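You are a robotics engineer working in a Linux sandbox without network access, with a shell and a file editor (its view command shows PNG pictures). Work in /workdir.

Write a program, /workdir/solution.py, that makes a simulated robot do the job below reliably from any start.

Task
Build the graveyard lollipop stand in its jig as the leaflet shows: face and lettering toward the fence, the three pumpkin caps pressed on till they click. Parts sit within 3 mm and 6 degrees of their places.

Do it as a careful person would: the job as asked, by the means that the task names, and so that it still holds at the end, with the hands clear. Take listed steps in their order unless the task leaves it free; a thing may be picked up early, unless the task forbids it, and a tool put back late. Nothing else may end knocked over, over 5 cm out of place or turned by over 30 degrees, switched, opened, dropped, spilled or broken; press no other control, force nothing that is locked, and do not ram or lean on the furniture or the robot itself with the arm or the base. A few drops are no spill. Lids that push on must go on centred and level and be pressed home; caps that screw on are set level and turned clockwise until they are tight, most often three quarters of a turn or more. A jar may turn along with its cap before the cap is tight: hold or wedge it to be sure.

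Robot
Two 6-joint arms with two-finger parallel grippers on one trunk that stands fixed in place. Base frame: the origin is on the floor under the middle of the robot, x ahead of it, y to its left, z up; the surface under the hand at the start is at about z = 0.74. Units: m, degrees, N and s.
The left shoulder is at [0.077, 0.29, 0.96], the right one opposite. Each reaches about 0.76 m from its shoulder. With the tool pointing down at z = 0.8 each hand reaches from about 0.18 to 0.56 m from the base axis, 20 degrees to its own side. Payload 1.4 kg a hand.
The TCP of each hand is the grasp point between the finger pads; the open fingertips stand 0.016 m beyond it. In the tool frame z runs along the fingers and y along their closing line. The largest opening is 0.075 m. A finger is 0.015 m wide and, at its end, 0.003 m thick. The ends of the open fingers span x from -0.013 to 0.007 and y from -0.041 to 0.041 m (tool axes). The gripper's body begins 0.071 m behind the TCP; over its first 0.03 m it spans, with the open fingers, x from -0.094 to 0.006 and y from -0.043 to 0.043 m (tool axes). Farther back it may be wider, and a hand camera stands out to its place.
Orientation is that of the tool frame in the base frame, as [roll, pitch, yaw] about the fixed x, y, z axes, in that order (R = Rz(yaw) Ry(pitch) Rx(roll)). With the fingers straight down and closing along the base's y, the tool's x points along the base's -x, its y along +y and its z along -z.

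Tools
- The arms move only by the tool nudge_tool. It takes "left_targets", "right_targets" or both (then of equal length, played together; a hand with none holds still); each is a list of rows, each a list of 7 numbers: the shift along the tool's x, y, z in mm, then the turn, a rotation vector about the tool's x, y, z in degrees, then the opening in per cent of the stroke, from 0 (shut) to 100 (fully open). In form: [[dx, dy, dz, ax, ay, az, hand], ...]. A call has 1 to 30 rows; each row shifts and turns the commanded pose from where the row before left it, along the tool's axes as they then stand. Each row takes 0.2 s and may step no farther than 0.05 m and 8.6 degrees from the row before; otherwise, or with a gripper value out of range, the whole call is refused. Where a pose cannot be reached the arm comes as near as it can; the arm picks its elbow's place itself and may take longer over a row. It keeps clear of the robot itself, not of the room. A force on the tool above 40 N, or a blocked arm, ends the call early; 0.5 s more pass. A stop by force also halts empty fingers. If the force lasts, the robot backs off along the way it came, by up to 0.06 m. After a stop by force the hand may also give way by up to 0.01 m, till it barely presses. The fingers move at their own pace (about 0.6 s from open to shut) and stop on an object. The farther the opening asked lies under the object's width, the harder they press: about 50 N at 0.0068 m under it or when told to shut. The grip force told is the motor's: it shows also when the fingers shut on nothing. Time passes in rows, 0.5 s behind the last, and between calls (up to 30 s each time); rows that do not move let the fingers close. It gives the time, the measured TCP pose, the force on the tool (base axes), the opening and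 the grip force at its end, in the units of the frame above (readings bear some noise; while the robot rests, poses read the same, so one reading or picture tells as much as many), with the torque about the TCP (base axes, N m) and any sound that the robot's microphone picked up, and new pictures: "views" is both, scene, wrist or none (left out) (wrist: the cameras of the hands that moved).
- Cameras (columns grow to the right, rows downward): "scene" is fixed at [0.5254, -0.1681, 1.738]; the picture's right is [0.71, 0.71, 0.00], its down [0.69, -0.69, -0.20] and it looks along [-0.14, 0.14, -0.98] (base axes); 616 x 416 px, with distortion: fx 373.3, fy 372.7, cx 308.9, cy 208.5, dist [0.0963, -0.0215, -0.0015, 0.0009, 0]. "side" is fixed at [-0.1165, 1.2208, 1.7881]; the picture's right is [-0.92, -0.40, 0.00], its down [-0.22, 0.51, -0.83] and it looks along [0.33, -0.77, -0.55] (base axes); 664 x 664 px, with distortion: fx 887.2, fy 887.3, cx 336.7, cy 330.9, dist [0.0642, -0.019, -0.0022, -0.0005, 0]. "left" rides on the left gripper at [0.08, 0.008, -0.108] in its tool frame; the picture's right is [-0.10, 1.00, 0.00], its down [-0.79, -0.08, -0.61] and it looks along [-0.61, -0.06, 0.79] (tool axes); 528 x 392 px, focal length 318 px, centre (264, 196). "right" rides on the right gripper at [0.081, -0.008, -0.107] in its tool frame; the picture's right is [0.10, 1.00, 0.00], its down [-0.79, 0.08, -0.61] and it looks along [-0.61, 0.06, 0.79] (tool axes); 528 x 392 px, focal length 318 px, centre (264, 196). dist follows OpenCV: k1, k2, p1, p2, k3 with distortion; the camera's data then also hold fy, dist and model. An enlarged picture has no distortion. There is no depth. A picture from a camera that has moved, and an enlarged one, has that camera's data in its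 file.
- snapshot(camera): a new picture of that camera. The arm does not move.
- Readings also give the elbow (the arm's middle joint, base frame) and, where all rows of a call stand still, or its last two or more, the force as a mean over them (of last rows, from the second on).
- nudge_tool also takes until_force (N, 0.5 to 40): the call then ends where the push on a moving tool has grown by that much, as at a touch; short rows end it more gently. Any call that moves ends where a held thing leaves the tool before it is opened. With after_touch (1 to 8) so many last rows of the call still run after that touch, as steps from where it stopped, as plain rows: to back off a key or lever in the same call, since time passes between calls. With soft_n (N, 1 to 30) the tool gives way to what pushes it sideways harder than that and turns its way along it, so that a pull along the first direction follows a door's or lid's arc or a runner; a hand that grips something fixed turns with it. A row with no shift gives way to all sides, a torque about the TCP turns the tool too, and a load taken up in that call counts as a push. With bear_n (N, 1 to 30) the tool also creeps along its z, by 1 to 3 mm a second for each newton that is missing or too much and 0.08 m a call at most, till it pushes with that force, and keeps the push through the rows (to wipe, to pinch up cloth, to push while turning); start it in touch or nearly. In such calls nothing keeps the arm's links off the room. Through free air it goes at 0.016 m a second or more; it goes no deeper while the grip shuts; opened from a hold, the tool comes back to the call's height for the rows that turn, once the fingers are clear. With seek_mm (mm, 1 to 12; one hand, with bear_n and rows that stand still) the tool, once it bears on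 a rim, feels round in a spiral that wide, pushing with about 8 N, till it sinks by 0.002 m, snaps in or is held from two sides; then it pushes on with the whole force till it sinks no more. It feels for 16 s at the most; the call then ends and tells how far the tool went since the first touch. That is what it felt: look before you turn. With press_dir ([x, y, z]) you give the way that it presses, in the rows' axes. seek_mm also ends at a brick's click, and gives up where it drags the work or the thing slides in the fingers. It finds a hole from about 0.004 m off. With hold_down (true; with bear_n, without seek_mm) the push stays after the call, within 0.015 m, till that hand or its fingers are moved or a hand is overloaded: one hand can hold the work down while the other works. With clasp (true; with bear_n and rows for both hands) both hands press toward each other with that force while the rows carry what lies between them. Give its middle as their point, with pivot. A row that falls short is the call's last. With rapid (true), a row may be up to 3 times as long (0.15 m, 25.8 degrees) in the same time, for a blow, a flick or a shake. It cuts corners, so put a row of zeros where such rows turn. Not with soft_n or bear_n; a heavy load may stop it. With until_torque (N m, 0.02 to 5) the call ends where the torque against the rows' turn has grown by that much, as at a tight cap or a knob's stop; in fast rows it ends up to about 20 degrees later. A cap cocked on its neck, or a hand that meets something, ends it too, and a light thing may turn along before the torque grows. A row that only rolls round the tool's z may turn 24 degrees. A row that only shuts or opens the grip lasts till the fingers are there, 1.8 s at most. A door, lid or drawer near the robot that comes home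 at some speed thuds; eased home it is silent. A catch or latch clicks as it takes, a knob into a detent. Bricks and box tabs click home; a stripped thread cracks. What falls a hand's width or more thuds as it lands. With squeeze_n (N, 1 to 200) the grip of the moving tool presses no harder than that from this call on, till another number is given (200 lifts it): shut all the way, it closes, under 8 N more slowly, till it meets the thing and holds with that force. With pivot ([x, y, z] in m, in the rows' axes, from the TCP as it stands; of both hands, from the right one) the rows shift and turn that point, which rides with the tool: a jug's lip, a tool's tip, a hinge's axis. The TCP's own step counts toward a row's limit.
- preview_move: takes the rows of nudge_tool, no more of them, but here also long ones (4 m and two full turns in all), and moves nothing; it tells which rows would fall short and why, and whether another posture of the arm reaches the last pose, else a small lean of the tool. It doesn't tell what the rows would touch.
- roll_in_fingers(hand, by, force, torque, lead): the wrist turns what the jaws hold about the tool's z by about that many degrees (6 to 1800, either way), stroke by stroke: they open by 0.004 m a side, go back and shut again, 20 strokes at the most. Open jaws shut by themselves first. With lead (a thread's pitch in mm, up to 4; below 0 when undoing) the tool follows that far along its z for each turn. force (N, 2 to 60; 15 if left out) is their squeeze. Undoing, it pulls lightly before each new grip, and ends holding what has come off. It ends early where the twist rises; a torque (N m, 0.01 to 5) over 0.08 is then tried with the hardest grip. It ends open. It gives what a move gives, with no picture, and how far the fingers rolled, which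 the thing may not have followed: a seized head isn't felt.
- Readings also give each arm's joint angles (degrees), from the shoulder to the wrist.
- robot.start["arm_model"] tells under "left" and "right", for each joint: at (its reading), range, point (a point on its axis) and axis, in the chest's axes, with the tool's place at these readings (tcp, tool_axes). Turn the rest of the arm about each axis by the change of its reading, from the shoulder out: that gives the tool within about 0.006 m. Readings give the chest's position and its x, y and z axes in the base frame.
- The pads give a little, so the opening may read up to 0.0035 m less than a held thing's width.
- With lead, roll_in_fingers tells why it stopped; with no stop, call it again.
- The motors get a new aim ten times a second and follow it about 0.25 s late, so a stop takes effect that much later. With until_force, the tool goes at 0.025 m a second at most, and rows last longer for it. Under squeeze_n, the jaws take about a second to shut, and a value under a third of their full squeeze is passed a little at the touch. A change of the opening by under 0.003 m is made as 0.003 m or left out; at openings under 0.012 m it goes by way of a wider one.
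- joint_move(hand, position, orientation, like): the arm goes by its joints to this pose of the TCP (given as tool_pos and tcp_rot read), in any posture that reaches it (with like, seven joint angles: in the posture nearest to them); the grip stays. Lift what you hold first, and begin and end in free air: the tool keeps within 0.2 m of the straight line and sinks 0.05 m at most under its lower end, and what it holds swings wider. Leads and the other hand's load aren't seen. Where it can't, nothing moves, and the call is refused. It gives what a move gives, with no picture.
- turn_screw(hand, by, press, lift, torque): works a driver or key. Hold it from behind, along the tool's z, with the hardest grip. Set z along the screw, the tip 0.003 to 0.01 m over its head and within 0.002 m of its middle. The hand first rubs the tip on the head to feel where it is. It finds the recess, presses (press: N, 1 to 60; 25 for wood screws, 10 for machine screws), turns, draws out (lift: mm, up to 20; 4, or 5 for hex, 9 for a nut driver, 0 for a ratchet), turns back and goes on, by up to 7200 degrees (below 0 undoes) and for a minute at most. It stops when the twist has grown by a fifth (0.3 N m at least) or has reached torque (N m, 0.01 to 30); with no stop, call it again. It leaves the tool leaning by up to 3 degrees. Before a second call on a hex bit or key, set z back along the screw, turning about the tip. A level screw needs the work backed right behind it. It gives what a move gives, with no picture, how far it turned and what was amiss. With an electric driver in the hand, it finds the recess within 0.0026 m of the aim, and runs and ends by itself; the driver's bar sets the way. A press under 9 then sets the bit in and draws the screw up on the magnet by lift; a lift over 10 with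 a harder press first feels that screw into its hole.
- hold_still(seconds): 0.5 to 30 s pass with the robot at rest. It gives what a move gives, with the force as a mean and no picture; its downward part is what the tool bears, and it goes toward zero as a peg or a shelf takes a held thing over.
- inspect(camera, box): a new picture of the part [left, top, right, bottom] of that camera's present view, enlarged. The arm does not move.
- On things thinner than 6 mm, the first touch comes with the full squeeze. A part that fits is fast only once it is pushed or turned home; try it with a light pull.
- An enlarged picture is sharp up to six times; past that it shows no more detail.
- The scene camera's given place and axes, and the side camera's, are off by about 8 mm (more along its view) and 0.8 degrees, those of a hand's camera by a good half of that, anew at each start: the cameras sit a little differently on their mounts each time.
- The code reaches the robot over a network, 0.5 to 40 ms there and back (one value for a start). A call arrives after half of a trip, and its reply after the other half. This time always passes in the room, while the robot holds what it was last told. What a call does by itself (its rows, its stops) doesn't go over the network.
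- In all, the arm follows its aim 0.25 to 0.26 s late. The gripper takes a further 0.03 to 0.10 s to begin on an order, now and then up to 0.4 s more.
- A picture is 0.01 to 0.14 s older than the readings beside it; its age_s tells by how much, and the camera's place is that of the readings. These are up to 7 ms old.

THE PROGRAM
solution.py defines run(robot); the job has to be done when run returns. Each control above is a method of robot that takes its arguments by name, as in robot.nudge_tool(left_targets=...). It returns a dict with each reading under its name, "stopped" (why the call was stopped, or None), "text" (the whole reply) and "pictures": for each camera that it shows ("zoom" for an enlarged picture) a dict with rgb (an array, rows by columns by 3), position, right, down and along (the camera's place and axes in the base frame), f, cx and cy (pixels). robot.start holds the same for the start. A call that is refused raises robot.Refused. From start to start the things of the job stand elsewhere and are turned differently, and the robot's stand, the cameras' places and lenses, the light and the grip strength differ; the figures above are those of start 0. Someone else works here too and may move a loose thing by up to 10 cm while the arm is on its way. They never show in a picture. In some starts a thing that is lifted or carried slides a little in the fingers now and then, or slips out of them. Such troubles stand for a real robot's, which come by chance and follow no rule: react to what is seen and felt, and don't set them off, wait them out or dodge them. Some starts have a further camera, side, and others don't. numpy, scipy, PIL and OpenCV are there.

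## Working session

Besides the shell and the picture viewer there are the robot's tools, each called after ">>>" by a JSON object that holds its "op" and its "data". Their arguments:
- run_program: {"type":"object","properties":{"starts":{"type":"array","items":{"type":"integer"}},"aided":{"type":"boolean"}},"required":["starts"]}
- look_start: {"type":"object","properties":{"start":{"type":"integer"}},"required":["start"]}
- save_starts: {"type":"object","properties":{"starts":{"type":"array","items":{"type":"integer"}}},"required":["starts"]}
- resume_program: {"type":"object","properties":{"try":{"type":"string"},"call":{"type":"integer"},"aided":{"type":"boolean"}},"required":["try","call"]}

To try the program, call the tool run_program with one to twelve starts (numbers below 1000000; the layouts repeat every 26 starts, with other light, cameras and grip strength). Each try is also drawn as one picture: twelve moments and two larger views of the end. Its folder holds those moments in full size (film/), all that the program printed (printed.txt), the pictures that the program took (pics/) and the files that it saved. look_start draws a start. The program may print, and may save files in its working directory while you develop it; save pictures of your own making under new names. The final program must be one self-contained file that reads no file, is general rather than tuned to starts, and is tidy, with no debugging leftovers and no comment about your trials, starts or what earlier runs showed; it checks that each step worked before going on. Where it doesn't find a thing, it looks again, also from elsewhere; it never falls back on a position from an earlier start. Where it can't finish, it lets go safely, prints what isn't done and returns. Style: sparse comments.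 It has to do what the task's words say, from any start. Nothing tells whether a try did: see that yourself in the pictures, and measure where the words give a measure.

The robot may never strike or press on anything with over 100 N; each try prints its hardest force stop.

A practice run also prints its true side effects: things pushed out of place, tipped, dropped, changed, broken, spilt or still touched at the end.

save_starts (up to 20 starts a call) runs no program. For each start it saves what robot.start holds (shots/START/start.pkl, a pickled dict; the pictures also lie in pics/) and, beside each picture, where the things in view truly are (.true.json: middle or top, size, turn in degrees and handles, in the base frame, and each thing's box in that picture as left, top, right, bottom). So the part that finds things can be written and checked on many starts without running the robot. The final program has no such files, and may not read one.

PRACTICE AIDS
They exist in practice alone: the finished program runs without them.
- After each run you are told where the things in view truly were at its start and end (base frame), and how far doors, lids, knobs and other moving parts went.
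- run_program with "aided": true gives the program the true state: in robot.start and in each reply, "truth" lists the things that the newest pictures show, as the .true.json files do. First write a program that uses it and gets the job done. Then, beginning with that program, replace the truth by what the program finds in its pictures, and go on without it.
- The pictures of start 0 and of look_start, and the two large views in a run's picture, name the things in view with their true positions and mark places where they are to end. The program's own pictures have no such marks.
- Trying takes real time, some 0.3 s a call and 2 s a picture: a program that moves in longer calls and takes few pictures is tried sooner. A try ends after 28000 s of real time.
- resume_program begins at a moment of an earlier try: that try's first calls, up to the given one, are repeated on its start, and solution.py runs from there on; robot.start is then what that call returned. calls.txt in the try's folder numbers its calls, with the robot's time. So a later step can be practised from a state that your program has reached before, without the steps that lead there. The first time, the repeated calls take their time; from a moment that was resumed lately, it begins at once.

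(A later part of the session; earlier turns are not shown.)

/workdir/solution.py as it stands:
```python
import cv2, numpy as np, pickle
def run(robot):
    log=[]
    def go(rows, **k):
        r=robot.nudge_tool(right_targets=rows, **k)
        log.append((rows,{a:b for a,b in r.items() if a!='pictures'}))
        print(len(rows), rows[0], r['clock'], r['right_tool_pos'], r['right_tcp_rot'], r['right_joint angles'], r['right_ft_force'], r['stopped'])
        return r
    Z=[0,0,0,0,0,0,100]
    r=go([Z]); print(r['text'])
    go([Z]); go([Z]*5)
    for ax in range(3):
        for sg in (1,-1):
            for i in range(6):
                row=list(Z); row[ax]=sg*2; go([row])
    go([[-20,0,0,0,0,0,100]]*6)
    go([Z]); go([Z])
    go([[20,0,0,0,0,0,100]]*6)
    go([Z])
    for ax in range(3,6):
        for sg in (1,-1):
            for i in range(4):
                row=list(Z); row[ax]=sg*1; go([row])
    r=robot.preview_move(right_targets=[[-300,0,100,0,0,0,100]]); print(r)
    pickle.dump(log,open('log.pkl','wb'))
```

```bash
cd /workdir; cat $(ls -d runs/* | tail -1)/printed.txt | cut -c1-900
```

```text
1 [0, 0, 0, 0, 0, 0, 100] 0.8 [0.2853, -0.1729, 0.9913] [-180.0, -0.2, 179.8] [25.2, 5.8, 0.0, 96.0, 78.4, 89.9, 25.3] [0.7, -0.6, -0.1] None
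clock: 0.8
left_tool_pos: [0.29, 0.4215, 1.0113]
left_tcp_rot: [179.3, 0.1, -179.9]
left_ft_force: [-0.6, 0.0, 0.1]
left_mean force: [-0.05, -0.25, 0.12]
left_ft_torque: [0.0, -0.03, 0.03]
left_grip_width: 0.075
left_grasp_force: 0.2
left_joint angles: [-23.6, 6.0, 0.0, 91.2, 82.4, 90.6, -23.5]
left_elbow: [0.104, 0.3191, 1.2231]
right_tool_pos: [0.2853, -0.1729, 0.9913]
right_tcp_rot: [-180.0, -0.2, 179.8]
right_ft_force: [0.7, -0.6, -0.1]
right_mean force: [0.37, 0.01, 0.23]
right_ft_torque: [-0.02, 0.03, 0.0]
right_grip_width: 0.075
right_grasp_force: 0.0
right_joint angles: [25.2, 5.8, 0.0, 96.0, 78.4, 89.9, 25.3]
right_elbow: [0.1021, -0.2801, 1.2229]
right joints allow a turn about the tool's z of: [90.0, -150.0]
chest position: [-0.0001, 0.0001, 0.9599]
chest axes: [[1.0, 0.0, 0.0], [0.0, 1.0, 0.0], [0.0, 0.0, 1.0]]
1 [0, 0, 0, 0, 0, 0, 100] 1.5 [0.2853, -0.1729, 0.9913] [-180.0, -0.2, 179.8] [25.2, 5.8, 0.0, 96.0, 78.4, 89.9, 25.3] [-0.8, 0.4, 0.8] None
5 [0, 0, 0, 0, 0, 0, 100] 3.0 [0.2853, -0.1729, 0.9913] [-180.0, -0.2, 179.8] [25.2, 5.8, 0.0, 96.0, 78.4, 89.9, 25.3] [-0.2, -0.3, -0.1] None
1 [2, 0, 0, 0, 0, 0, 100] 3.7 [0.2842, -0.1732, 0.9906] [-180.0, -0.4, 179.9] [25.2, 5.6, 0.0, 96.3, 78.4, 89.9, 25.3] [1.3, -0.1, 0.3] None
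1 [2, 0, 0, 0, 0, 0, 100] 4.4 [0.2831, -0.1738, 0.9911] [-180.0, -0.3, 179.8] [25.2, 5.3, 0.0, 96.6, 78.4, 89.9, 25.4] [2.1, 0.6, 1.2] None
1 [2, 0, 0, 0, 0, 0, 100] 5.2 [0.2814, -0.1734, 0.9913] [-180.0, -0.3, 179.8] [25.4, 4.9, 0.0, 97.0, 78.4, 89.9, 25.6] [0.7, 0.3, -0.1] None
1 [2, 0, 0, 0, 0, 0, 100] 5.9 [0.2788, -0.1726, 0.9907] [180.0, -0.4, 179.9] [25.8, 4.6, 0.0, 97.4, 78.3, 89.9, 25.9] [0.9, 0.4, 0.5] None
1 [2, 0, 0, 0, 0, 0, 100] 6.6 [0.2766, -0.1732, 0.9908] [-180.0, -0.3, 179.9] [25.9, 4.1, 0.0, 98.0, 78.2, 89.9, 26.0] [0.7, 0.0, 1.7] None
1 [2, 0, 0, 0, 0, 0, 100] 7.3 [0.2749, -0.1732, 0.9911] [179.9, -0.2, 179.8] [26.0, 3.6, 0.0, 98.3, 78.2, 89.9, 26.2] [1.2, 1.1, 0.6] None
1 [-2, 0, 0, 0, 0, 0, 100] 8.1 [0.2752, -0.1734, 0.9911] [179.9, -0.2, 179.8] [25.9, 3.7, 0.0, 98.3, 78.2, 89.8, 26.2] [0.3, -0.8, 0.8] None
1 [-2, 0, 0, 0, 0, 0, 100] 8.8 [0.2759, -0.1736, 0.9911] [-180.0, -0.3, 179.8] [25.8, 3.9, 0.0, 98.1, 78.2, 89.9, 26.0] [-0.8, -0.9, -0.9] None
1 [-2, 0, 0, 0, 0, 0, 100] 9.5 [0.2779, -0.1728, 0.9911] [-180.0, -0.3, 179.8] [25.8, 4.4, 0.0, 97.7, 78.3, 89.9, 26.0] [-0.3, -1.0, -0.6] None
1 [-2, 0, 0, 0, 0, 0, 100] 10.2 [0.2796, -0.173, 0.9907] [-180.0, -0.3, 179.8] [25.6, 4.7, 0.0, 97.3, 78.3, 89.9, 25.8] [-1.4, 0.4, -0.5] None
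1 [-2, 0, 0, 0, 0, 0, 100] 10.9 [0.2818, -0.1725, 0.9909] [-180.0, -0.3, 179.8] [25.5, 5.1, 0.0, 96.8, 78.3, 89.9, 25.7] [-2.0, -1.0, -1.8] None
1 [-2, 0, 0, 0, 0, 0, 100] 11.7 [0.2839, -0.1724, 0.9909] [-180.0, -0.2, 179.8] [25.4, 5.5, 0.0, 96.4, 78.3, 89.9, 25.5] [-0.5, -0.4, 0.3] None
1 [0, 2, 0, 0, 0, 0, 100] 12.4 [0.2844, -0.1708, 0.9905] [-180.0, -0.2, -180.0] [25.6, 5.8, 0.0, 96.1, 78.3, 89.9, 25.6] [-0.1, -0.5, 1.0] None
1 [0, 2, 0, 0, 0, 0, 100] 13.1 [0.284, -0.17, 0.9907] [-180.0, -0.3, 179.8] [25.8, 5.8, 0.0, 96.1, 78.3, 89.9, 25.9] [0.1, -0.9, -0.9] None
1 [0, 2, 0, 0, 0, 0, 100] 13.8 [0.2847, -0.1687, 0.9905] [-180.0, -0.3, 179.8] [25.9, 6.1, 0.0, 95.8, 78.3, 89.9, 26.1] [0.0, -0.7, -0.5] None
1 [0, 2, 0, 0, 0, 0, 100] 14.5 [0.2847, -0.1666, 0.9916] [179.9, -0.2, 179.8] [26.3, 6.2, 0.0, 95.5, 78.5, 89.8, 26.4] [-0.6, -0.7, -1.3] None
1 [0, 2, 0, 0, 0, 0, 100] 15.3 [0.2858, -0.1639, 0.9911] [179.9, -0.2, 179.9] [26.6, 6.7, 0.0, 95.0, 78.4, 89.8, 26.8] [-0.8, -0.3, -0.6] None
1 [0, 2, 0, 0, 0, 0, 100] 16.0 [0.2857, -0.1617, 0.9912] [179.9, -0.2, 179.9] [27.0, 6.9, 0.0, 94.8, 78.4, 89.8, 27.1] [-1.0, 0.1, -0.4] None
1 [0, -2, 0, 0, 0, 0, 100] 16.7 [0.2861, -0.1626, 0.9911] [179.9, -0.2, 179.9] [26.9, 6.8, 0.0, 94.8, 78.4, 89.8, 27.0] [-0.2, -0.4, -0.3] None
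1 [0, -2, 0, 0, 0, 0, 100] 17.4 [0.2863, -0.1636, 0.991] [179.9, -0.2, 179.9] [26.7, 6.8, 0.0, 94.9, 78.4, 89.8, 26.8] [1.2, 0.8, 0.9] None
1 [0, -2, 0, 0, 0, 0, 100] 18.1 [0.2869, -0.1659, 0.9905] [-180.0, -0.3, 179.8] [26.2, 6.8, 0.0, 95.1, 78.4, 89.8, 26.4] [0.1, 0.3, 0.5] None
1 [0, -2, 0, 0, 0, 0, 100] 18.9 [0.2862, -0.1679, 0.9907] [-180.0, -0.3, 179.8] [25.9, 6.4, 0.0, 95.4, 78.4, 89.9, 26.1] [2.0, 1.8, 1.0] None
1 [0, -2, 0, 0, 0, 0, 100] 19.6 [0.2868, -0.1699, 0.991] [-180.0, -0.2, 179.8] [25.5, 6.3, 0.0, 95.4, 78.4, 89.9, 25.7] [0.6, 1.6, 0.7] None
1 [0, -2, 0, 0, 0, 0, 100] 20.3 [0.2859, -0.1724, 0.9911] [-180.0, -0.4, 179.8] [25.2, 6.1, 0.0, 95.8, 78.5, 89.9, 25.3] [1.0, 1.1, -0.2] None
1 [0, 0, 2, 0, 0, 0, 100] 21.0 [0.2863, -0.1724, 0.9897] [180.0, -0.3, 179.9] [25.2, 6.1, 0.0, 96.0, 78.2, 89.9, 25.3] [1.0, 0.1, 0.0] None
1 [0, 0, 2, 0, 0, 0, 100] 21.8 [0.2851, -0.1726, 0.9871] [-179.9, -0.5, 179.9] [25.3, 6.0, 0.0, 96.7, 77.7, 89.9, 25.3] [0.6, 0.1, 0.8] None
1 [0, 0, 2, 0, 0, 0, 100] 22.5 [0.2857, -0.1724, 0.9857] [180.0, -0.3, 179.9] [25.2, 6.0, 0.0, 97.1, 77.3, 89.9, 25.3] [1.2, 1.6, 0.6] None
1 [0, 0, 2, 0, 0, 0, 100] 23.2 [0.286, -0.1728, 0.9834] [180.0, -0.3, 179.8] [25.1, 6.0, 0.0, 97.6, 76.8, 89.9, 25.3] [1.2, 0.6, 1.1] None
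1 [0, 0, 2, 0, 0, 0, 100] 23.9 [0.2848, -0.1727, 0.9813] [-179.9, -0.5, 179.9] [25.3, 5.9, 0.0, 98.2, 76.3, 89.9, 25.3] [0.3, 0.3, 1.1] None
1 [0, 0, 2, 0, 0, 0, 100] 24.6 [0.2852, -0.1728, 0.9788] [-179.9, -0.4, 179.9] [25.2, 5.9, 0.0, 98.7, 75.8, 89.9, 25.3] [-0.9, -0.8, -0.2] None
1 [0, 0, -2, 0, 0, 0, 100] 25.4 [0.2844, -0.1728, 0.9797] [-179.9, -0.6, -180.0] [25.3, 5.9, 0.0, 98.5, 76.1, 89.9, 25.3] [-1.7, -1.3, -2.2] None
1 [0, 0, -2, 0, 0, 0, 100] 26.1 [0.2853, -0.1728, 0.9815] [180.0, -0.4, -180.0] [25.2, 5.9, 0.0, 98.1, 76.4, 89.9, 25.2] [0.0, 0.5, -0.5] None
1 [0, 0, -2, 0, 0, 0, 100] 26.8 [0.2848, -0.1728, 0.9826] [-179.9, -0.5, -180.0] [25.2, 5.9, 0.0, 97.9, 76.7, 89.9, 25.2] [-0.1, 0.0, 0.2] None
1 [0, 0, -2, 0, 0, 0, 100] 27.5 [0.2846, -0.1722, 0.9855] [-179.9, -0.5, -180.0] [25.3, 5.9, 0.0, 97.3, 77.3, 89.9, 25.3] [-1.2, -0.8, -1.8] None
1 [0, 0, -2, 0, 0, 0, 100] 28.2 [0.2856, -0.1725, 0.9875] [-180.0, -0.3, -180.0] [25.3, 5.9, 0.0, 96.7, 77.7, 89.9, 25.3] [0.1, 0.2, -0.5] None
1 [0, 0, -2, 0, 0, 0, 100] 29.0 [0.2848, -0.1727, 0.9892] [180.0, -0.4, -180.0] [25.3, 5.9, 0.0, 96.4, 78.1, 89.9, 25.3] [0.3, -0.6, -0.1] None
6 [-20, 0, 0, 0, 0, 0, 100] 30.7 [0.4034, -0.1732, 0.991] [180.0, -0.2, 179.8] [18.1, 32.2, 0.0, 60.6, 87.4, 90.0, 18.3] [-3.4, -0.2, -3.0] None
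1 [0, 0, 0, 0, 0, 0, 100] 31.4 [0.4035, -0.1731, 0.9911] [180.0, -0.2, 179.8] [18.1, 32.2, 0.0, 60.6, 87.4, 90.0, 18.3] [-1.7, -0.3, -0.7] None
1 [0, 0, 0, 0, 0, 0, 100] 32.1 [0.4035, -0.1731, 0.9911] [180.0, -0.2, 179.8] [18.1, 32.2, 0.0, 60.6, 87.4, 90.0, 18.3] [-1.2, -0.1, -0.7] None
6 [20, 0, 0, 0, 0, 0, 100] 33.8 [0.2864, -0.1737, 0.9914] [180.0, -0.2, 179.9] [24.9, 5.9, 0.0, 95.9, 78.4, 89.9, 25.0] [2.9, 1.2, 1.6] None
1 [0, 0, 0, 0, 0, 0, 100] 34.6 [0.2851, -0.1737, 0.9907] [-180.0, -0.4, 179.9] [25.0, 5.8, 0.0, 96.1, 78.4, 89.9, 25.1] [0.9, -0.2, 0.8] None
1 [0, 0, 0, 1, 0, 0, 100] 35.3 [0.2839, -0.1731, 0.9912] [-179.3, -0.3, -180.0] [25.6, 5.8, 0.0, 96.0, 78.8, 90.5, 25.6] [-1.5, -0.2, -0.3] None
1 [0, 0, 0, 1, 0, 0, 100] 36.1 [0.285, -0.1738, 0.991] [-178.3, -0.3, 180.0] [25.9, 6.3, 0.0, 95.5, 79.2, 91.4, 25.9] [-2.5, -2.6, -1.7] None
1 [0, 0, 0, 1, 0, 0, 100] 36.8 [0.2846, -0.1727, 0.9906] [-177.4, -0.2, -179.9] [26.6, 6.7, 0.0, 95.2, 79.5, 92.3, 26.6] [-1.2, -0.5, -0.4] None
1 [0, 0, 0, 1, 0, 0, 100] 37.5 [0.2847, -0.1723, 0.9915] [-176.2, -0.3, 179.8] [27.2, 7.3, 0.0, 94.3, 80.4, 93.3, 27.5] [-2.7, -1.9, -1.9] None
1 [0, 0, 0, -1, 0, 0, 100] 38.3 [0.2854, -0.1726, 0.9917] [-176.8, -0.5, -179.9] [26.8, 7.3, 0.0, 94.3, 80.2, 92.6, 26.7] [0.7, 0.6, -0.2] None
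1 [0, 0, 0, -1, 0, 0, 100] 39.0 [0.2856, -0.1727, 0.9913] [-177.6, -0.3, -179.9] [26.4, 6.9, 0.0, 94.8, 79.6, 92.0, 26.3] [0.7, 0.9, 0.4] None
1 [0, 0, 0, -1, 0, 0, 100] 39.7 [0.2854, -0.1719, 0.9909] [-178.7, -0.3, -180.0] [26.0, 6.5, 0.0, 95.3, 79.1, 91.0, 26.0] [-2.1, 0.3, -1.5] None
1 [0, 0, 0, -1, 0, 0, 100] 40.4 [0.2855, -0.1721, 0.9906] [-179.6, -0.3, 179.9] [25.5, 6.1, 0.0, 95.8, 78.5, 90.2, 25.6] [0.1, 0.8, 0.7] None
1 [0, 0, 0, 0, 1, 0, 100] 41.1 [0.2845, -0.1727, 0.9906] [179.9, -1.2, 179.9] [25.0, 6.4, 0.0, 95.6, 79.1, 89.4, 25.1] [-3.2, -1.0, -1.5] None
1 [0, 0, 0, 0, 1, 0, 100] 41.9 [0.2849, -0.1727, 0.9911] [179.8, -2.1, 179.9] [24.7, 7.2, 0.0, 94.8, 79.9, 89.0, 24.9] [-0.5, -0.2, -0.8] None
1 [0, 0, 0, 0, 1, 0, 100] 42.6 [0.2847, -0.1727, 0.9908] [-179.8, -2.9, 179.9] [24.7, 8.0, 0.0, 94.1, 80.7, 89.0, 24.9] [-1.1, -0.6, -0.1] None
1 [0, 0, 0, 0, 1, 0, 100] 43.3 [0.2845, -0.173, 0.9916] [-179.8, -3.9, 179.8] [24.5, 8.7, 0.0, 93.4, 81.6, 88.5, 24.6] [-0.8, 0.4, 0.6] None
1 [0, 0, 0, 0, -1, 0, 100] 44.0 [0.2854, -0.1716, 0.9912] [-179.9, -3.5, 180.0] [24.7, 8.6, 0.0, 93.4, 81.2, 88.6, 24.6] [-1.3, -1.2, -0.2] None
1 [0, 0, 0, 0, -1, 0, 100] 44.8 [0.2858, -0.1721, 0.9908] [179.7, -2.6, -180.0] [24.6, 7.8, 0.0, 94.3, 80.2, 88.7, 24.6] [1.8, 0.4, 1.1] None
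1 [0, 0, 0, 0, -1, 0, 100] 45.5 [0.2864, -0.1728, 0.9915] [179.8, -1.7, 180.0] [24.7, 7.1, 0.0, 94.7, 79.6, 89.1, 24.7] [0.3, -0.2, -0.1] None
1 [0, 0, 0, 0, -1, 0, 100] 46.2 [0.2866, -0.1732, 0.9914] [179.8, -0.7, 179.9] [24.8, 6.3, 0.0, 95.4, 78.8, 89.5, 24.9] [1.9, 1.7, 1.2] None
1 [0, 0, 0, 0, 0, 1, 100] 46.9 [0.2854, -0.1734, 0.9911] [180.0, -0.4, 178.7] [24.9, 5.8, 0.0, 96.1, 78.5, 89.8, 26.2] [-1.9, -1.5, -1.0] None
1 [0, 0, 0, 0, 0, 1, 100] 47.6 [0.2856, -0.1731, 0.991] [-179.9, -0.4, 178.0] [24.9, 5.8, 0.0, 96.1, 78.5, 89.9, 26.9] [-0.6, -0.3, 0.0] None
1 [0, 0, 0, 0, 0, 1, 100] 48.4 [0.2856, -0.1721, 0.9915] [-179.9, -0.4, 177.2] [24.9, 5.8, 0.0, 95.9, 78.6, 89.9, 27.8] [0.2, -1.1, -0.6] None
1 [0, 0, 0, 0, 0, 1, 100] 49.1 [0.286, -0.1718, 0.9915] [-179.9, -0.3, 176.0] [24.8, 5.8, 0.0, 95.9, 78.6, 89.9, 28.8] [-0.5, 0.8, -0.4] None
1 [0, 0, 0, 0, 0, -1, 100] 49.8 [0.2857, -0.1716, 0.9915] [-179.9, -0.4, 176.5] [24.9, 5.8, 0.0, 95.9, 78.6, 89.9, 28.4] [-0.8, 0.0, 0.7] None
1 [0, 0, 0, 0, 0, -1, 100] 50.5 [0.2859, -0.1723, 0.9912] [180.0, -0.3, 177.8] [24.9, 5.8, 0.0, 95.9, 78.5, 89.9, 27.1] [-0.3, -0.4, 1.4] None
1 [0, 0, 0, 0, 0, -1, 100] 51.2 [0.2857, -0.1729, 0.9912] [-180.0, -0.3, 178.6] [25.0, 5.8, 0.0, 96.0, 78.5, 89.9, 26.4] [-1.0, -0.5, -0.1] None
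1 [0, 0, 0, 0, 0, -1, 100] 52.0 [0.2852, -0.1726, 0.9912] [-180.0, -0.3, 179.7] [25.2, 5.8, 0.0, 95.9, 78.5, 89.9, 25.6] [-0.5, 0.0, -0.7] None
{'stopped': None, 'text': 'right hand would fall short: row 1 (row 1: joint 4 at its end (1 is at the shoulder); short by 0.11 m and 0.0 degrees; no clear posture reaches the last pose from here; it does with the tool turned by [21.0, -21.0, 0.0] degrees about the base axes)', 'right hand would fall short': 'row 1 (row 1: joint 4 at its end (1 is at the shoulder); short by 0.11 m and 0.0 degrees; no clear posture reaches the last pose from here; it does with the tool turned by [21.0, -21.0, 0.0] degrees about the base axes)', 'pictures': {}}
```

```bash
mkdir -p /workdir/dev; cd /workdir/dev; cat > kin.py <<'E'
import numpy as np
from scipy.spatial.transform import Rotation as Rot
D=np.pi/180
def rx(a): c,s=np.cos(a),np.sin(a); return np.array([[1,0,0],[0,c,-s],[0,s,c]])
def ry(a): c,s=np.cos(a),np.sin(a); return np.array([[c,0,s],[0,1,0],[-s,0,c]])
def rz(a): c,s=np.cos(a),np.sin(a); return np.array([[c,-s,0],[s,c,0],[0,0,1]])
def T(R=None,p=(0,0,0)):
    M=np.eye(4); M[:3,3]=p
    if R is not None: M[:3,:3]=R
    return M
P0=dict(bx=0.06,by=0.3,bz=0.96,r=0.02,l1=0.264,l2=0.245,o2=0.06,l3=0.074,l4=0.1665,o4=0.044)
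def fk(hand,q,P=P0,all=False):
    s=1 if hand=='right' else -1
    q=np.asarray(q)*D
    F=[]
    M=T(rz(s*q[0]),(P['bx'],-s*P['by'],P['bz'])); F.append(M)
    M=M@T(ry(q[1]),(P['r'],0,0)); F.append(M)
    M=M@T(ry(q[2]),(0,0,P['l1'])); F.append(M)
    M=M@T(ry(q[3]),(-P['o2'],0,P['l2'])); F.append(M)
    M=M@T(rx(s*(q[4]-np.pi/2)),(0,0,P['l3'])); F.append(M)
    M=M@T(rz(s*q[5])); F.append(M)
    M=M@T(None,(P['o4'],0,P['l4']))
    return (M,F) if all else M
def q6(r,hand):
    j=r[hand+'_joint angles']; return np.array(j[:2]+j[3:])
def read(r,hand):
    return T(Rot.from_euler('xyz',r[hand+'_tcp_rot'],degrees=True).as_matrix(),r[hand+'_tool_pos'])
E
python3 - <<'E'
import pickle,glob
from kin import *
for s in (0,2,5):
  d=pickle.load(open(f'../shots/{s}/start.pkl','rb'))
  for h in ('left','right'):
    M=fk(h,q6(d,h)); R=read(d,h); print(h,np.round((M-R)[:3,3]*1000,1),np.round(Rot.from_matrix(M[:3,:3].T@R[:3,:3]).as_rotvec()/D,2))
log=pickle.load(open('../runs/005_start3/log.pkl','rb'))
for rows,d in log[::6]:
    h='right';M=fk(h,q6(d,h)); R=read(d,h); print(h,np.round((M-R)[:3,3]*1000,1),np.round(Rot.from_matrix(M[:3,:3].T@R[:3,:3]).as_rotvec()/D,2))
print(log[0][1].keys())
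E
```

```text
left [ 0.1  0.  -0.4] [-0.02  0.02  0.  ]
right [-0.1  0.2 -0.1] [ 0.01  0.05 -0.  ]
left [-0.1  0.2 -0.4] [-0. -0. -0.]
right [ 0.1  0.  -0.2] [-0.02  0.04  0.  ]
left [ 0.2  0.1 -0.1] [0.02 0.09 0.  ]
right [-0.1  0.  -0.3] [-0.05  0.03  0.  ]
right [ 0.2  0.1 -0.3] [ 0.   -0.02  0.1 ]
right [-0.   0.  -0.1] [-0.04  0.09 -0.  ]
right [ 0.1 -0.2 -0.1] [-0.04 -0.01 -0.  ]
right [-0.2  0.  -0.4] [-0.01 -0.07  0.1 ]
right [ 0.2 -0.3 -0. ] [ 0.    0.08 -0.  ]
right [-0.1 -0.3 -0.3] [-0.08 -0.1  -0.  ]
right [ 0.  -0.5 -0.5] [-0.02  0.01 -0.  ]
right [ 0.1 -0.3 -0.5] [ 0.01 -0.02 -0.  ]
right [ 0.   0.1 -0.2] [0.07 0.06 0.03]
right [ 0.1 -0.3  0. ] [-0.07 -0.06 -0.13]
right [-0.1  0.  -0.4] [ 0.   -0.05 -0.  ]
right [-0.2 -0.  -0.2] [-0.04 -0.01 -0.  ]
dict_keys(['stopped', 'text', 'clock', 'left_tool_pos', 'left_tcp_rot', 'left_ft_force', 'left_mean force', 'left_ft_torque', 'left_grip_width', 'left_grasp_force', 'left_joint angles', 'left_elbow', 'right_tool_pos', 'right_tcp_rot', 'right_ft_force', 'right_mean force', 'right_ft_torque', 'right_grip_width', 'right_grasp_force', 'right_joint angles', 'right_elbow', "right joints allow a turn about the tool's z of", 'chest position', 'chest axes'])
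```

```bash
cd /workdir/dev; cat >> kin.py <<'E'
LO=np.array([-148,-88,2,-88,2,-118.]); HI=np.array([173,118,175,88,178,118.])
def ik(hand,M,P=P0):
    s=1 if hand=='right' else -1
    w=M[:3,3]-P['l4']*M[:3,2]-P['o4']*M[:3,0]-np.array([P['bx'],-s*P['by'],P['bz']])
    a=np.arctan2(w[1],w[0])
    R=rz(-a)@M[:3,:3]
    b=np.arcsin(np.clip(-R[1,2],-1,1))
    pitch=np.arctan2(R[0,2],R[2,2])%(2*np.pi)
    Q=rx(-b)@ry(-pitch)@R
    c=np.arctan2(Q[1,0],Q[0,0])
    u=np.hypot(w[0],w[1])-P['r']-P['l3']*np.sin(pitch); v=w[2]-P['l3']*np.cos(pitch)
    L2=np.hypot(P['l2'],P['o2']); off=np.arctan2(P['o2'],P['l2'])
    k=(u*u+v*v-P['l1']**2-L2**2)/(2*P['l1']*L2)
    if abs(k)>1: return None
    e=np.arccos(k)
    q2=np.arctan2(u,v)-np.arctan2(L2*np.sin(e),P['l1']+L2*np.cos(e))
    q3=e+off
    return np.array([s*a,q2,q3,pitch-q2-q3,s*b+np.pi/2,s*c])/D
E
python3 - <<'E'
from kin import *
import json, cv2
for h in ('left','right'):
    q=np.array([20,30,70,50,110,40.]); print(ik(h,fk(h,q)))
c=json.load(open('../runs/002_start0/pics/010_zoom.json'))
def back(uv,z):
    d=np.array(c['along'])+(uv[0]-c['cx'])/c['f']*np.array(c['right'])+(uv[1]-c['cy'])/c['f']*np.array(c['down'])
    p=np.array(c['position']); return p+d*(z-p[2])/d[2]
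pts=dict(pL=(353,32),pM=(253.5,133.5),pR=(151,238),s1=(397,85),s2=(342,142),s3=(286.5,199),gh=(339.5,251),tr=(238.5,294),l1=(463,121.5),l2=(427.5,159),l3=(391,196.5),cBL=(500,122),cFR=(109,245),cBR=(249,386))
W={k:back(v,0.764) for k,v in pts.items()}
ey=W['pL']-W['pR']; ey/=np.linalg.norm(ey); ex=np.cross(ey,[0,0,1]); o=(W['cBL']+W['cFR'])/2
print(o,ex)
for k,v in W.items(): print(k,np.round([(v-o)@ex*1000,(v-o)@ey*1000],1))
E
```

```text
[ 20.  30.  70.  50. 110.  40.]
[ 20.  30.  70.  50. 110.  40.]
[ 0.49021055 -0.0197456   0.764     ] [ 0.99995582  0.00939976 -0.        ]
pL [-52.4 105.7]
pM [-52.3  -0.5]
pR [ -52.4 -106.5]
s1 [-2.  98.9]
s2 [-2.  39.9]
s3 [ -2.2 -18.4]
gh [ 50.6 -19. ]
tr [ 20.  -91.4]
l1 [ 50.8 112.5]
l2 [50.9 74. ]
l3 [50.4 35.5]
cBL [ 70.4 131.1]
cFR [ -70.4 -131.1]
cBR [  69.6 -132.2]
```

```bash
cd /workdir/dev; cat > mini.py <<'E'
import cv2, pickle
def inv(M):
    return T(M[:3,:3].T,-M[:3,:3].T@M[:3,3])
def pose(p,yaw=0,tilt=0,roll=0):
    return T(rz(yaw*D)@ry(np.pi-tilt*D)@rz(roll*D),p)
class Arm:
    def __init__(s,robot,hand):
        s.robot,s.hand=robot,hand; s.cmd=read(robot.start,hand); s.grip=100; s.last=robot.start
    def rows(s,poses):
        out=[]; M=s.cmd
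        for N in poses:
            d=inv(M)@N
            out.append([*map(float,d[:3,3]*1000),*map(float,Rot.from_matrix(d[:3,:3]).as_rotvec()/D),float(s.grip)]); M=N
        return out
    def play(s,poses,**k):
        for i in range(0,len(poses),30):
            r=s.robot.nudge_tool(**{s.hand+'_targets':s.rows(poses[i:i+30])},**k)
            s.last=r; s.cmd=poses[i:i+30][-1]
            if r['stopped']:
                print('stopped',r['stopped']); s.cmd=read(r,s.hand); break
        return r
    def joint(s,M,hold=1,**k):
        q0,q1=ik(s.hand,s.cmd),ik(s.hand,M)
        n=1
        while True:
            P=[fk(s.hand,q0+(q1-q0)*i/n) for i in range(1,n+1)]
            R=np.array(s.rows(P))
            if np.linalg.norm(R[:,:3],axis=1).max()<35 and np.linalg.norm(R[:,3:6],axis=1).max()<7: break
            n+=1
        return s.play(P+[P[-1]]*hold,**k)
    def line(s,M,step=0.02,hold=1,**k):
        d=inv(s.cmd)@M; w=Rot.from_matrix(d[:3,:3]).as_rotvec()
        n=int(max(1,np.ceil(np.linalg.norm(d[:3,3])/step),np.ceil(np.linalg.norm(w)/D/6)))
        P=[s.cmd@T(Rot.from_rotvec(w*i/n).as_matrix(),d[:3,3]*i/n) for i in range(1,n+1)]
        return s.play(P+[P[-1]]*hold,**k)
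    def now(s): return read(s.last,s.hand)
def ok(hand,M,m=3):
    q=ik(hand,M)
    return q is not None and (q>LO+m).all() and (q<HI-m).all() and q[2]>25
def campose(p): return T(np.array([p['right'],p['down'],p['along']]).T,p['position'])
E
cat > exp1.py <<'E'
def run(robot):
    rng=np.random.default_rng(1)
    A={h:Arm(robot,h) for h in ('left','right')}
    TC={h:inv(read(robot.start,h))@campose(robot.start['pictures'][h]) for h in A}
    park=dict(left=fk('left',[-10,-25,110,80,90,0]),right=fk('right',[0,-25,110,80,90,0]))
    print(park,TC)
    for h in A: A[h].joint(park[h])
    log=[dict(hand='scene',pic=robot.snapshot(camera='scene')['pictures']['scene'])]
    for h in A:
        n=0
        while n<30:
            tgt=np.array([0.49,-0.02,0.764])+rng.uniform(-1,1,3)*[0.03,0.05,0]
            M=pose([0,0,0],rng.uniform(-60,60),rng.uniform(-15,35),rng.uniform(-30,30))
            C=M@TC[h]
            d=C[:3,:3]@np.array([0,-0.33,1]); d/=np.linalg.norm(d)
            M[:3,3]=tgt-d*rng.uniform(0.2,0.33)-C[:3,3]
            if not ok(h,M) or M[2,3]<0.86 or M[0,3]>0.6 or abs(ik(h,M)[4]-90)>35: continue
            r=A[h].joint(M,views='wrist')
            log.append(dict(hand=h,pic=r['pictures'][h],r={a:b for a,b in r.items() if a!='pictures'},cmd=M)); n+=1
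        A[h].joint(park[h])
    pickle.dump(log,open('log.pkl','wb'))
E
cat kin.py mini.py exp1.py > ../solution.py
```

```text
(no output)
```

>>> {"op": "run_program", "data": {"starts": [0]}}

```text
start 0: the program ran to its end; ended at 131 s after 65 calls; force stops 0; side effects: none; picture: runs/006_start0/film.png
truly, at the start (base frame, m): pegged tree half middle [0.513, -0.289, 0.816], turned -101.0 degrees; forked tree half middle [0.579, -0.302, 0.817], turned -101.0 degrees; round gravestone middle [0.368, -0.301, 0.782], turned -101.0 degrees; cross gravestone middle [0.436, -0.315, 0.788], turned -101.0 degrees; pointed gravestone middle [0.383, -0.223, 0.786], turned -101.0 degrees; plywood ghost middle [0.452, -0.236, 0.796], turned -101.0 degrees; fence post middle [0.65, 0.058, 0.768], turned 169.0 degrees; fence post middle [0.199, 0.049, 0.768], turned -145.0 degrees; fence post middle [0.6, 0.112, 0.768], turned 70.0 degrees; fence rail middle [0.33, -0.042, 0.756], turned -118.0 degrees; yellow ball lollipop middle [0.2, 0.219, 0.748], turned -161.0 degrees; purple ball lollipop middle [0.625, -0.036, 0.748], turned 20.0 degrees; red ball lollipop middle [0.361, 0.11, 0.748], turned -96.0 degrees; pumpkin cap middle [0.404, 0.293, 0.771], turned -95.0 degrees; pumpkin cap middle [0.468, 0.288, 0.771], turned -95.0 degrees; pumpkin cap middle [0.533, 0.282, 0.771], turned -95.0 degrees
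truly, at the end (base frame, m): pegged tree half middle [0.513, -0.289, 0.816], turned -101.0 degrees; forked tree half middle [0.579, -0.302, 0.817], turned -101.0 degrees; round gravestone middle [0.368, -0.301, 0.782], turned -101.0 degrees; cross gravestone middle [0.436, -0.315, 0.788], turned -101.0 degrees; pointed gravestone middle [0.383, -0.223, 0.786], turned -101.0 degrees; plywood ghost middle [0.452, -0.236, 0.796], turned -101.0 degrees; fence post middle [0.65, 0.058, 0.768], turned 169.0 degrees; fence post middle [0.199, 0.049, 0.768], turned -145.0 degrees; fence post middle [0.6, 0.112, 0.768], turned 70.0 degrees; fence rail middle [0.33, -0.042, 0.756], turned -118.0 degrees; yellow ball lollipop middle [0.2, 0.219, 0.748], turned -161.0 degrees; purple ball lollipop middle [0.625, -0.036, 0.748], turned 20.0 degrees; red ball lollipop middle [0.361, 0.11, 0.748], turned -96.0 degrees; pumpkin cap middle [0.404, 0.293, 0.771], turned -95.0 degrees; pumpkin cap middle [0.468, 0.288, 0.771], turned -95.0 degrees; pumpkin cap middle [0.533, 0.282, 0.771], turned -95.0 degrees
{'left': array([[-0.95125124, -0.17364818,  0.254887  ,  0.22447509],
       [-0.16773126,  0.98480775,  0.04494346,  0.3290014 ],
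       [-0.25881905,  0.        , -0.96592583,  1.0366969 ],
       [ 0.        ,  0.        ,  0.        ,  1.        ]]), 'right': array([[-0.96592583,  0.        ,  0.25881905,  0.22701238],
       [ 0.        ,  1.        ,  0.        , -0.3       ],
       [-0.25881905,  0.        , -0.96592583,  1.0366969 ],
       [ 0.        ,  0.        ,  0.        ,  1.        ]])} {'left': array([[-9.98976460e-02, -7.84950359e-01, -6.11450163e-01,
         7.95256645e-02],
       [ 9.95000000e-01, -7.82000000e-02, -6.21000000e-02,
         7.90000000e-03],
       [ 8.48713030e-04, -6.14663757e-01,  7.88839165e-01,
        -1.07378251e-01],
       [ 0.00000000e+00,  0.00000000e+00,  0.00000000e+00,
         1.00000000e+00]]), 'right': array([[ 0.09442586, -0.78537237, -0.61179699,  0.0794257 ],
       [ 0.99544009,  0.07558673,  0.05674192, -0.00741111],
       [ 0.00166263, -0.61443286,  0.78900217, -0.10788723],
       [ 0.        ,  0.        ,  0.        ,  1.        ]])}
```

```bash
cd /workdir; python3 - <<'E'
import pickle,glob,cv2,numpy as np
d=sorted(glob.glob('runs/*'))[-1]; print(d)
L=pickle.load(open(d+'/log.pkl','rb'))
I=[l['pic']['rgb'][:,:,::-1] for l in L]
I[0]=cv2.resize(I[0],(528,392))
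ix=[0,1,2,3,31,32]
cv2.imwrite('/tmp/m0.png',np.vstack([np.hstack([I[ix[2*j+i]] for i in range(2)]) for j in range(3)]))
E
```

```text
runs/006_start0
```

View /tmp/m0.png

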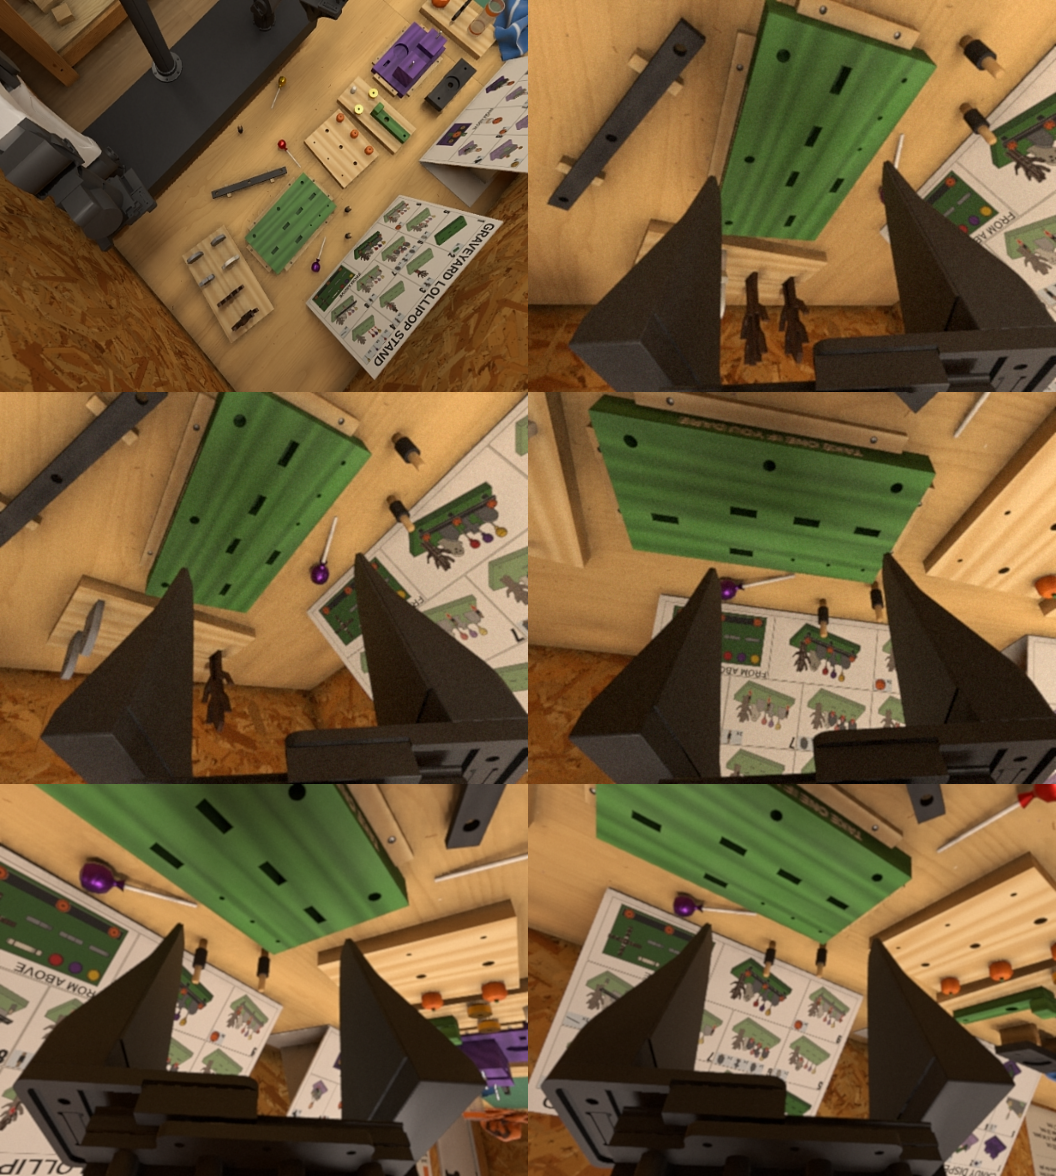

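```bash
cd /workdir/dev; cat > cal0.py <<'E'
import pickle,sys,cv2
from kin import *
exec(open('mini.py').read())
from scipy.optimize import least_squares
from scipy.ndimage import map_coordinates
HOLES=dict(pL=(-52,105),pM=(-52,0),pR=(-52,-105),s1=(-2,98),s2=(-2,40),s3=(-2,-18),gh=(50,-19),tr=(20,-91),l1=(50,111),l2=(50,73),l3=(50,35))
def proj(p,C,X):
    Y=(X-C[:3,3])@C[:3,:3]
    return np.stack([p['cx']+p['f']*Y[...,0]/Y[...,2],p['cy']+p['f']*Y[...,1]/Y[...,2]],-1)
def blobs(p):
    im=p['rgb'].astype(np.float32); s=cv2.GaussianBlur(im,(0,0),0.8)
    g=s[...,1]; green=((g>s[...,0]*1.1)&(g>s[...,2]*1.3)&(g>45)).astype(np.uint8)
    bg=cv2.morphologyEx(g,cv2.MORPH_CLOSE,np.ones((17,17),np.uint8))
    dark=((g<0.68*bg)).astype(np.uint8)
    n,lab,st,cen=cv2.connectedComponentsWithStats(dark); out=[]
    for i in range(1,n):
        if st[i,4]<3 or st[i,4]>1200: continue
        m=(lab==i).astype(np.uint8); ring=cv2.dilate(m,np.ones((7,7),np.uint8))-cv2.dilate(m,np.ones((3,3),np.uint8))
        if green[ring>0].mean()>0.9: out.append(cen[i])
    return np.array(out)
def delta(x): return T(Rot.from_rotvec(x[3:6]).as_matrix(),x[:3])
def locate(p,plate):
    C=campose(p); X=np.array([[a/1000,b/1000,0] for a,b in HOLES.values()])@plate[:3,:3].T+plate[:3,3]
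    B=blobs(p)
    if len(B)<4: return None
    U=proj(p,C,X); best=None
    for i in range(len(U)):
        for b in B:
            sh=b-U[i]
            if np.linalg.norm(sh)>70: continue
            d=np.linalg.norm(U[:,None]+sh-B[None],axis=2)
            sc=np.exp(-(d.min(0)/10)**2).sum()
            if best is None or sc>best[0]: best=(sc,d)
    d=best[1]; x=np.zeros(6)
    for thr in (16,6,3):
        j=d.argmin(0); k=d.min(0)<thr
        if k.sum()<4: return None
        x=least_squares(lambda x:np.r_[(proj(p,C@delta(x),X[j[k]])-B[k]).ravel(),x/0.05],x).x
        d=np.linalg.norm(proj(p,C@delta(x),X)[:,None]-B[None],axis=2)
    return C@delta(x),k.sum(),d.min(0)[k].mean()
if __name__=='__main__':
    L=pickle.load(open('../runs/006_start0/log.pkl','rb'))
    plate=T(rz(0),(0.49,-0.02,0.764))
    for l in L[1:]:
        r=locate(l['pic'],plate)
        if r is None: print('none'); continue
        l['C']=r[0]; C=campose(l['pic'])
        print(l['hand'][0],r[1],round(r[2],2),np.round((r[0]-C)[:3,3]*1000),np.round(Rot.from_matrix(r[0][:3,:3]@C[:3,:3].T).as_rotvec()/D,1),np.round(q6(l['r'],l['hand'])))
    pickle.dump(L,open('/tmp/L0.pkl','wb'))
E
python3 cal0.py | awk 'NR%2==0'
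```

```text
l 10 0.28 [-11.  18.  -9.] [ 2.6 -1.2 -3.4] [ 33.  32.  70.  61.  89. -20.]
l 11 0.35 [ -9.  23. -12.] [ 3.6 -0.5 -3.2] [ 45.  22.  95.  40. 106.  25.]
l 9 0.49 [-10.  17.  -8.] [ 2.4 -1.2 -3.6] [ 40.  57.  42.  70.  89. -21.]
l 9 0.26 [ -9.  22. -13.] [ 3.9 -0.8 -2.7] [ 39.   5. 122.  19.  99.  27.]
l 11 0.59 [-14.  22. -12.] [ 2.4 -1.4 -3.5] [37. 45. 52. 70. 91. 11.]
l 9 0.29 [-10.  21. -10.] [ 2.7 -0.7 -3.5] [40. 57. 38. 73. 97.  2.]
l 11 0.34 [-10.  19. -11.] [ 3.3 -0.7 -3.3] [34. 31. 93. 31. 94. 11.]
l 9 0.49 [-11.  25. -10.] [ 3.8  0.6 -3.5] [ 52.  38.  74.  60. 122.  59.]
l 10 0.48 [-11.  21. -11.] [ 3.9 -0.1 -3.4] [ 44.  48.  64.  44. 108.  40.]
l 11 0.35 [-12.  21. -12.] [ 3.1 -0.3 -3.7] [ 40.  37.  72.  54. 100.  38.]
l 11 0.36 [-11.  22. -12.] [ 3.7 -0.2 -3.3] [ 43.  33.  86.  38. 106.  39.]
l 9 0.35 [-10.  25. -11.] [ 4.   0.2 -3.4] [ 53.  31.  85.  51. 121.  51.]
l 11 0.72 [-11.  26. -11.] [ 3.  -0.6 -3.8] [ 49.  37.  66.  61. 109.  26.]
l 11 0.42 [-13.  21. -11.] [ 2.8 -0.1 -3.9] [ 42.  52.  49.  68. 101.  38.]
l 8 0.3 [-6. 17. -8.] [ 3.1 -1.4 -2.7] [ 36.  29.  94.  30.  83. -35.]
r 10 0.33 [-20.  21.  -0.] [ 1.9  0.1 -3.5] [ 43.  25.  87.  45. 103.  11.]
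r 8 0.24 [-23.  12.   2.] [ 1.9  1.5 -2.8] [ 15.  17. 101.  38.  70. -59.]
r 10 0.34 [-10.  19.  -1.] [ 1.  -1.1 -3.9] [36. 60. 31. 77. 99. 62.]
r 9 0.38 [-15.  23.   1.] [ 1.4 -0.4 -4. ] [ 41.  28.  80.  59. 104.  34.]
r 9 0.61 [-21.  27.   4.] [ 0.1 -0.1 -4.7] [36. 48. 51. 64. 92.  9.]
r 10 0.28 [-8. 19. -3.] [ 1.4 -1.6 -3.7] [ 48.  52.  49.  74. 116.  86.]
r 8 0.32 [-14.  20.   3.] [ 0.9 -0.1 -4.2] [30. 58. 42. 69. 93. 17.]
r 10 0.32 [-10.  20.  -3.] [ 1.6 -1.7 -3.5] [ 50.  46.  64.  66. 122.  91.]
r 9 0.44 [-12.  21.  -0.] [ 1.1 -0.4 -4.1] [37. 64. 31. 74. 99. 32.]
r 8 0.73 [-9. 13.  1.] [ 0.4 -1.5 -3.7] [30. 48. 57. 73. 93. 91.]
r 8 0.21 [-9. 18. -1.] [ 0.6 -1.5 -4. ] [ 37.  43.  58.  75. 103.  91.]
r 6 0.42 [-22.  15.   2.] [ 2.3  0.9 -2.9] [ 31.  18. 109.  19.  91. -15.]
r 11 0.28 [-11.  23.  -4.] [ 1.6 -1.6 -3.7] [ 50.  48.  50.  78. 120.  68.]
r 7 0.38 [-22.  16.   1.] [ 2.2  0.7 -3. ] [ 40.  19. 110.  20.  97.  -6.]
r 8 0.29 [-9. 18. -1.] [ 0.5 -1.9 -4.1] [ 34.  48.  46.  83. 102.  86.]
```

```bash
cd /workdir/dev; cat >> mini.py <<'E'
def look(A,TC,tgt,yaw,tilt,dist,roll=0,up=-0.3):
    M=pose([0,0,0],yaw,tilt,roll); C=M@TC
    d=C[:3,:3]@np.array([0,up,1]); d/=np.linalg.norm(d)
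    M[:3,3]=np.array(tgt)-d*dist-C[:3,3]
    assert ok(A.hand,M,0),(M,ik(A.hand,M))
    return A.joint(M,views='wrist')
def zoom(robot,cam,u,v,z,W=528,H=392):
    w,h=W/z/2,H/z/2
    u=min(max(u,w),W-w); v=min(max(v,h),H-h)
    return robot.inspect(camera=cam,box=[int(u-w),int(v-h),int(u+w),int(v+h)])['pictures']['zoom']
def proj(p,C,X):
    Y=(X-C[:3,3])@C[:3,:3]
    return np.stack([p['cx']+p['f']*Y[...,0]/Y[...,2],p['cy']+p['f']*Y[...,1]/Y[...,2]],-1)
E
cat > exp2.py <<'E'
def run(robot):
    A={h:Arm(robot,h) for h in ('left','right')}
    TC={h:inv(read(robot.start,h))@campose(robot.start['pictures'][h]) for h in A}
    park=dict(left=fk('left',[-10,-25,110,80,90,0]),right=fk('right',[0,-25,110,80,90,0]))
    for h in A: A[h].joint(park[h])
    log=[]
    def shot(h,name,tgt,yaw,tilt,dist,z,roll=0):
        r=look(A[h],TC[h],tgt,yaw,tilt,dist,roll)
        p=r['pictures'][h]; u,v=proj(p,campose(p),np.array(tgt)+[0.012,-0.012,0])
        q=zoom(robot,h,u,v,z); cv2.imwrite('z_%s.png'%name,q['rgb'][:,:,::-1]); log.append((name,p,q))
    shot('right','plate1',[0.47,-0.1,0.764],10,10,0.22,3)
    shot('right','plate2',[0.52,0.04,0.764],30,25,0.24,3)
    shot('right','rack1',[0.41,-0.27,0.78],0,15,0.26,2.5)
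    shot('right','rail',[0.33,-0.04,0.76],30,0,0.24,2)
    A['right'].joint(park['right'])
    shot('left','post',[0.6,0.112,0.768],-20,30,0.26,4)
    shot('left','lolly',[0.361,0.11,0.748],0,0,0.22,3)
    shot('left','cap',[0.468,0.288,0.771],0,20,0.22,4)
    shot('left','plate3',[0.53,0.06,0.764],-30,10,0.2,4)
    pickle.dump(log,open('log.pkl','wb'))
E
cat kin.py mini.py exp2.py > ../solution.py; cat > mont.py <<'E'
import sys,cv2,glob,numpy as np
fs=[f for a in sys.argv[2:] for f in sorted(glob.glob(a))]; n=int(sys.argv[1])
I=[cv2.imread(f) for f in fs]; H=max(i.shape[0] for i in I); W=max(i.shape[1] for i in I)
I=[cv2.copyMakeBorder(i,0,H-i.shape[0],0,W-i.shape[1],cv2.BORDER_CONSTANT) for i in I]
for i,f in zip(I,fs): cv2.putText(i,f.split('/')[-1][:-4],(3,14),0,0.5,(255,255,0),1)
while len(I)%n: I.append(I[0]*0)
M=np.vstack([np.hstack(I[k:k+n]) for k in range(0,len(I),n)])
if M.shape[1]>1600: M=cv2.resize(M,None,fx=1600/M.shape[1],fy=1600/M.shape[1],interpolation=cv2.INTER_AREA)
cv2.imwrite('/tmp/m0.png',M)
E
```

```text
(no output)
```

>>> {"op": "run_program", "data": {"starts": [0]}}

```text
start 0: the program crashed; ended at 25 s after 17 calls; force stops 0; side effects: none; picture: runs/007_start0/film.png
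truly, at the start (base frame, m): pegged tree half middle [0.513, -0.289, 0.816], turned -101.0 degrees; forked tree half middle [0.579, -0.302, 0.817], turned -101.0 degrees; round gravestone middle [0.368, -0.301, 0.782], turned -101.0 degrees; cross gravestone middle [0.436, -0.315, 0.788], turned -101.0 degrees; pointed gravestone middle [0.383, -0.223, 0.786], turned -101.0 degrees; plywood ghost middle [0.452, -0.236, 0.796], turned -101.0 degrees; fence post middle [0.65, 0.058, 0.768], turned 169.0 degrees; fence post middle [0.199, 0.049, 0.768], turned -145.0 degrees; fence post middle [0.6, 0.112, 0.768], turned 70.0 degrees; fence rail middle [0.33, -0.042, 0.756], turned -118.0 degrees; yellow ball lollipop middle [0.2, 0.219, 0.748], turned -161.0 degrees; purple ball lollipop middle [0.625, -0.036, 0.748], turned 20.0 degrees; red ball lollipop middle [0.361, 0.11, 0.748], turned -96.0 degrees; pumpkin cap middle [0.404, 0.293, 0.771], turned -95.0 degrees; pumpkin cap middle [0.468, 0.288, 0.771], turned -95.0 degrees; pumpkin cap middle [0.533, 0.282, 0.771], turned -95.0 degrees
truly, at the end (base frame, m): pegged tree half middle [0.513, -0.289, 0.816], turned -101.0 degrees; forked tree half middle [0.579, -0.302, 0.817], turned -101.0 degrees; round gravestone middle [0.368, -0.301, 0.782], turned -101.0 degrees; cross gravestone middle [0.436, -0.315, 0.788], turned -101.0 degrees; pointed gravestone middle [0.383, -0.223, 0.786], turned -101.0 degrees; plywood ghost middle [0.452, -0.236, 0.796], turned -101.0 degrees; fence post middle [0.65, 0.058, 0.768], turned 169.0 degrees; fence post middle [0.199, 0.049, 0.768], turned -145.0 degrees; fence post middle [0.6, 0.112, 0.768], turned 70.0 degrees; fence rail middle [0.33, -0.042, 0.756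], turned -118.0 degrees; yellow ball lollipop middle [0.2, 0.219, 0.748], turned -161.0 degrees; purple ball lollipop middle [0.625, -0.036, 0.748], turned 20.0 degrees; red ball lollipop middle [0.361, 0.11, 0.748], turned -96.0 degrees; pumpkin cap middle [0.404, 0.293, 0.771], turned -95.0 degrees; pumpkin cap middle [0.468, 0.288, 0.771], turned -95.0 degrees; pumpkin cap middle [0.533, 0.282, 0.771], turned -95.0 degrees
Traceback (most recent call last):
  File "solution.py", line 117, in run
    shot('left','plate3',[0.53,0.06,0.764],-30,10,0.2,4)
    ~~~~^^^^^^^^^^^^^^^^^^^^^^^^^^^^^^^^^^^^^^^^^^^^^^^^
  File "solution.py", line 106, in shot
    r=look(A[h],TC[h],tgt,yaw,tilt,dist,roll)
  File "solution.py", line 90, in look
    assert ok(A.hand,M,0),(M,ik(A.hand,M))
           ~~^^^^^^^^^^^^
AssertionError: (array([[-0.85286853,  0.5       ,  0.15038373,  0.52426282],
       [ 0.49240388,  0.8660254 , -0.08682409,  0.06273728],
       [-0.17364818,  0.        , -0.98480775,  0.84315952],
       [ 0.        ,  0.        ,  0.        ,  1.        ]]), None)
```

```bash
cd /workdir; python3 dev/mont.py 3 "$(ls -d runs/* | tail -1)/z_*.png"
```

```text
(no output)
```

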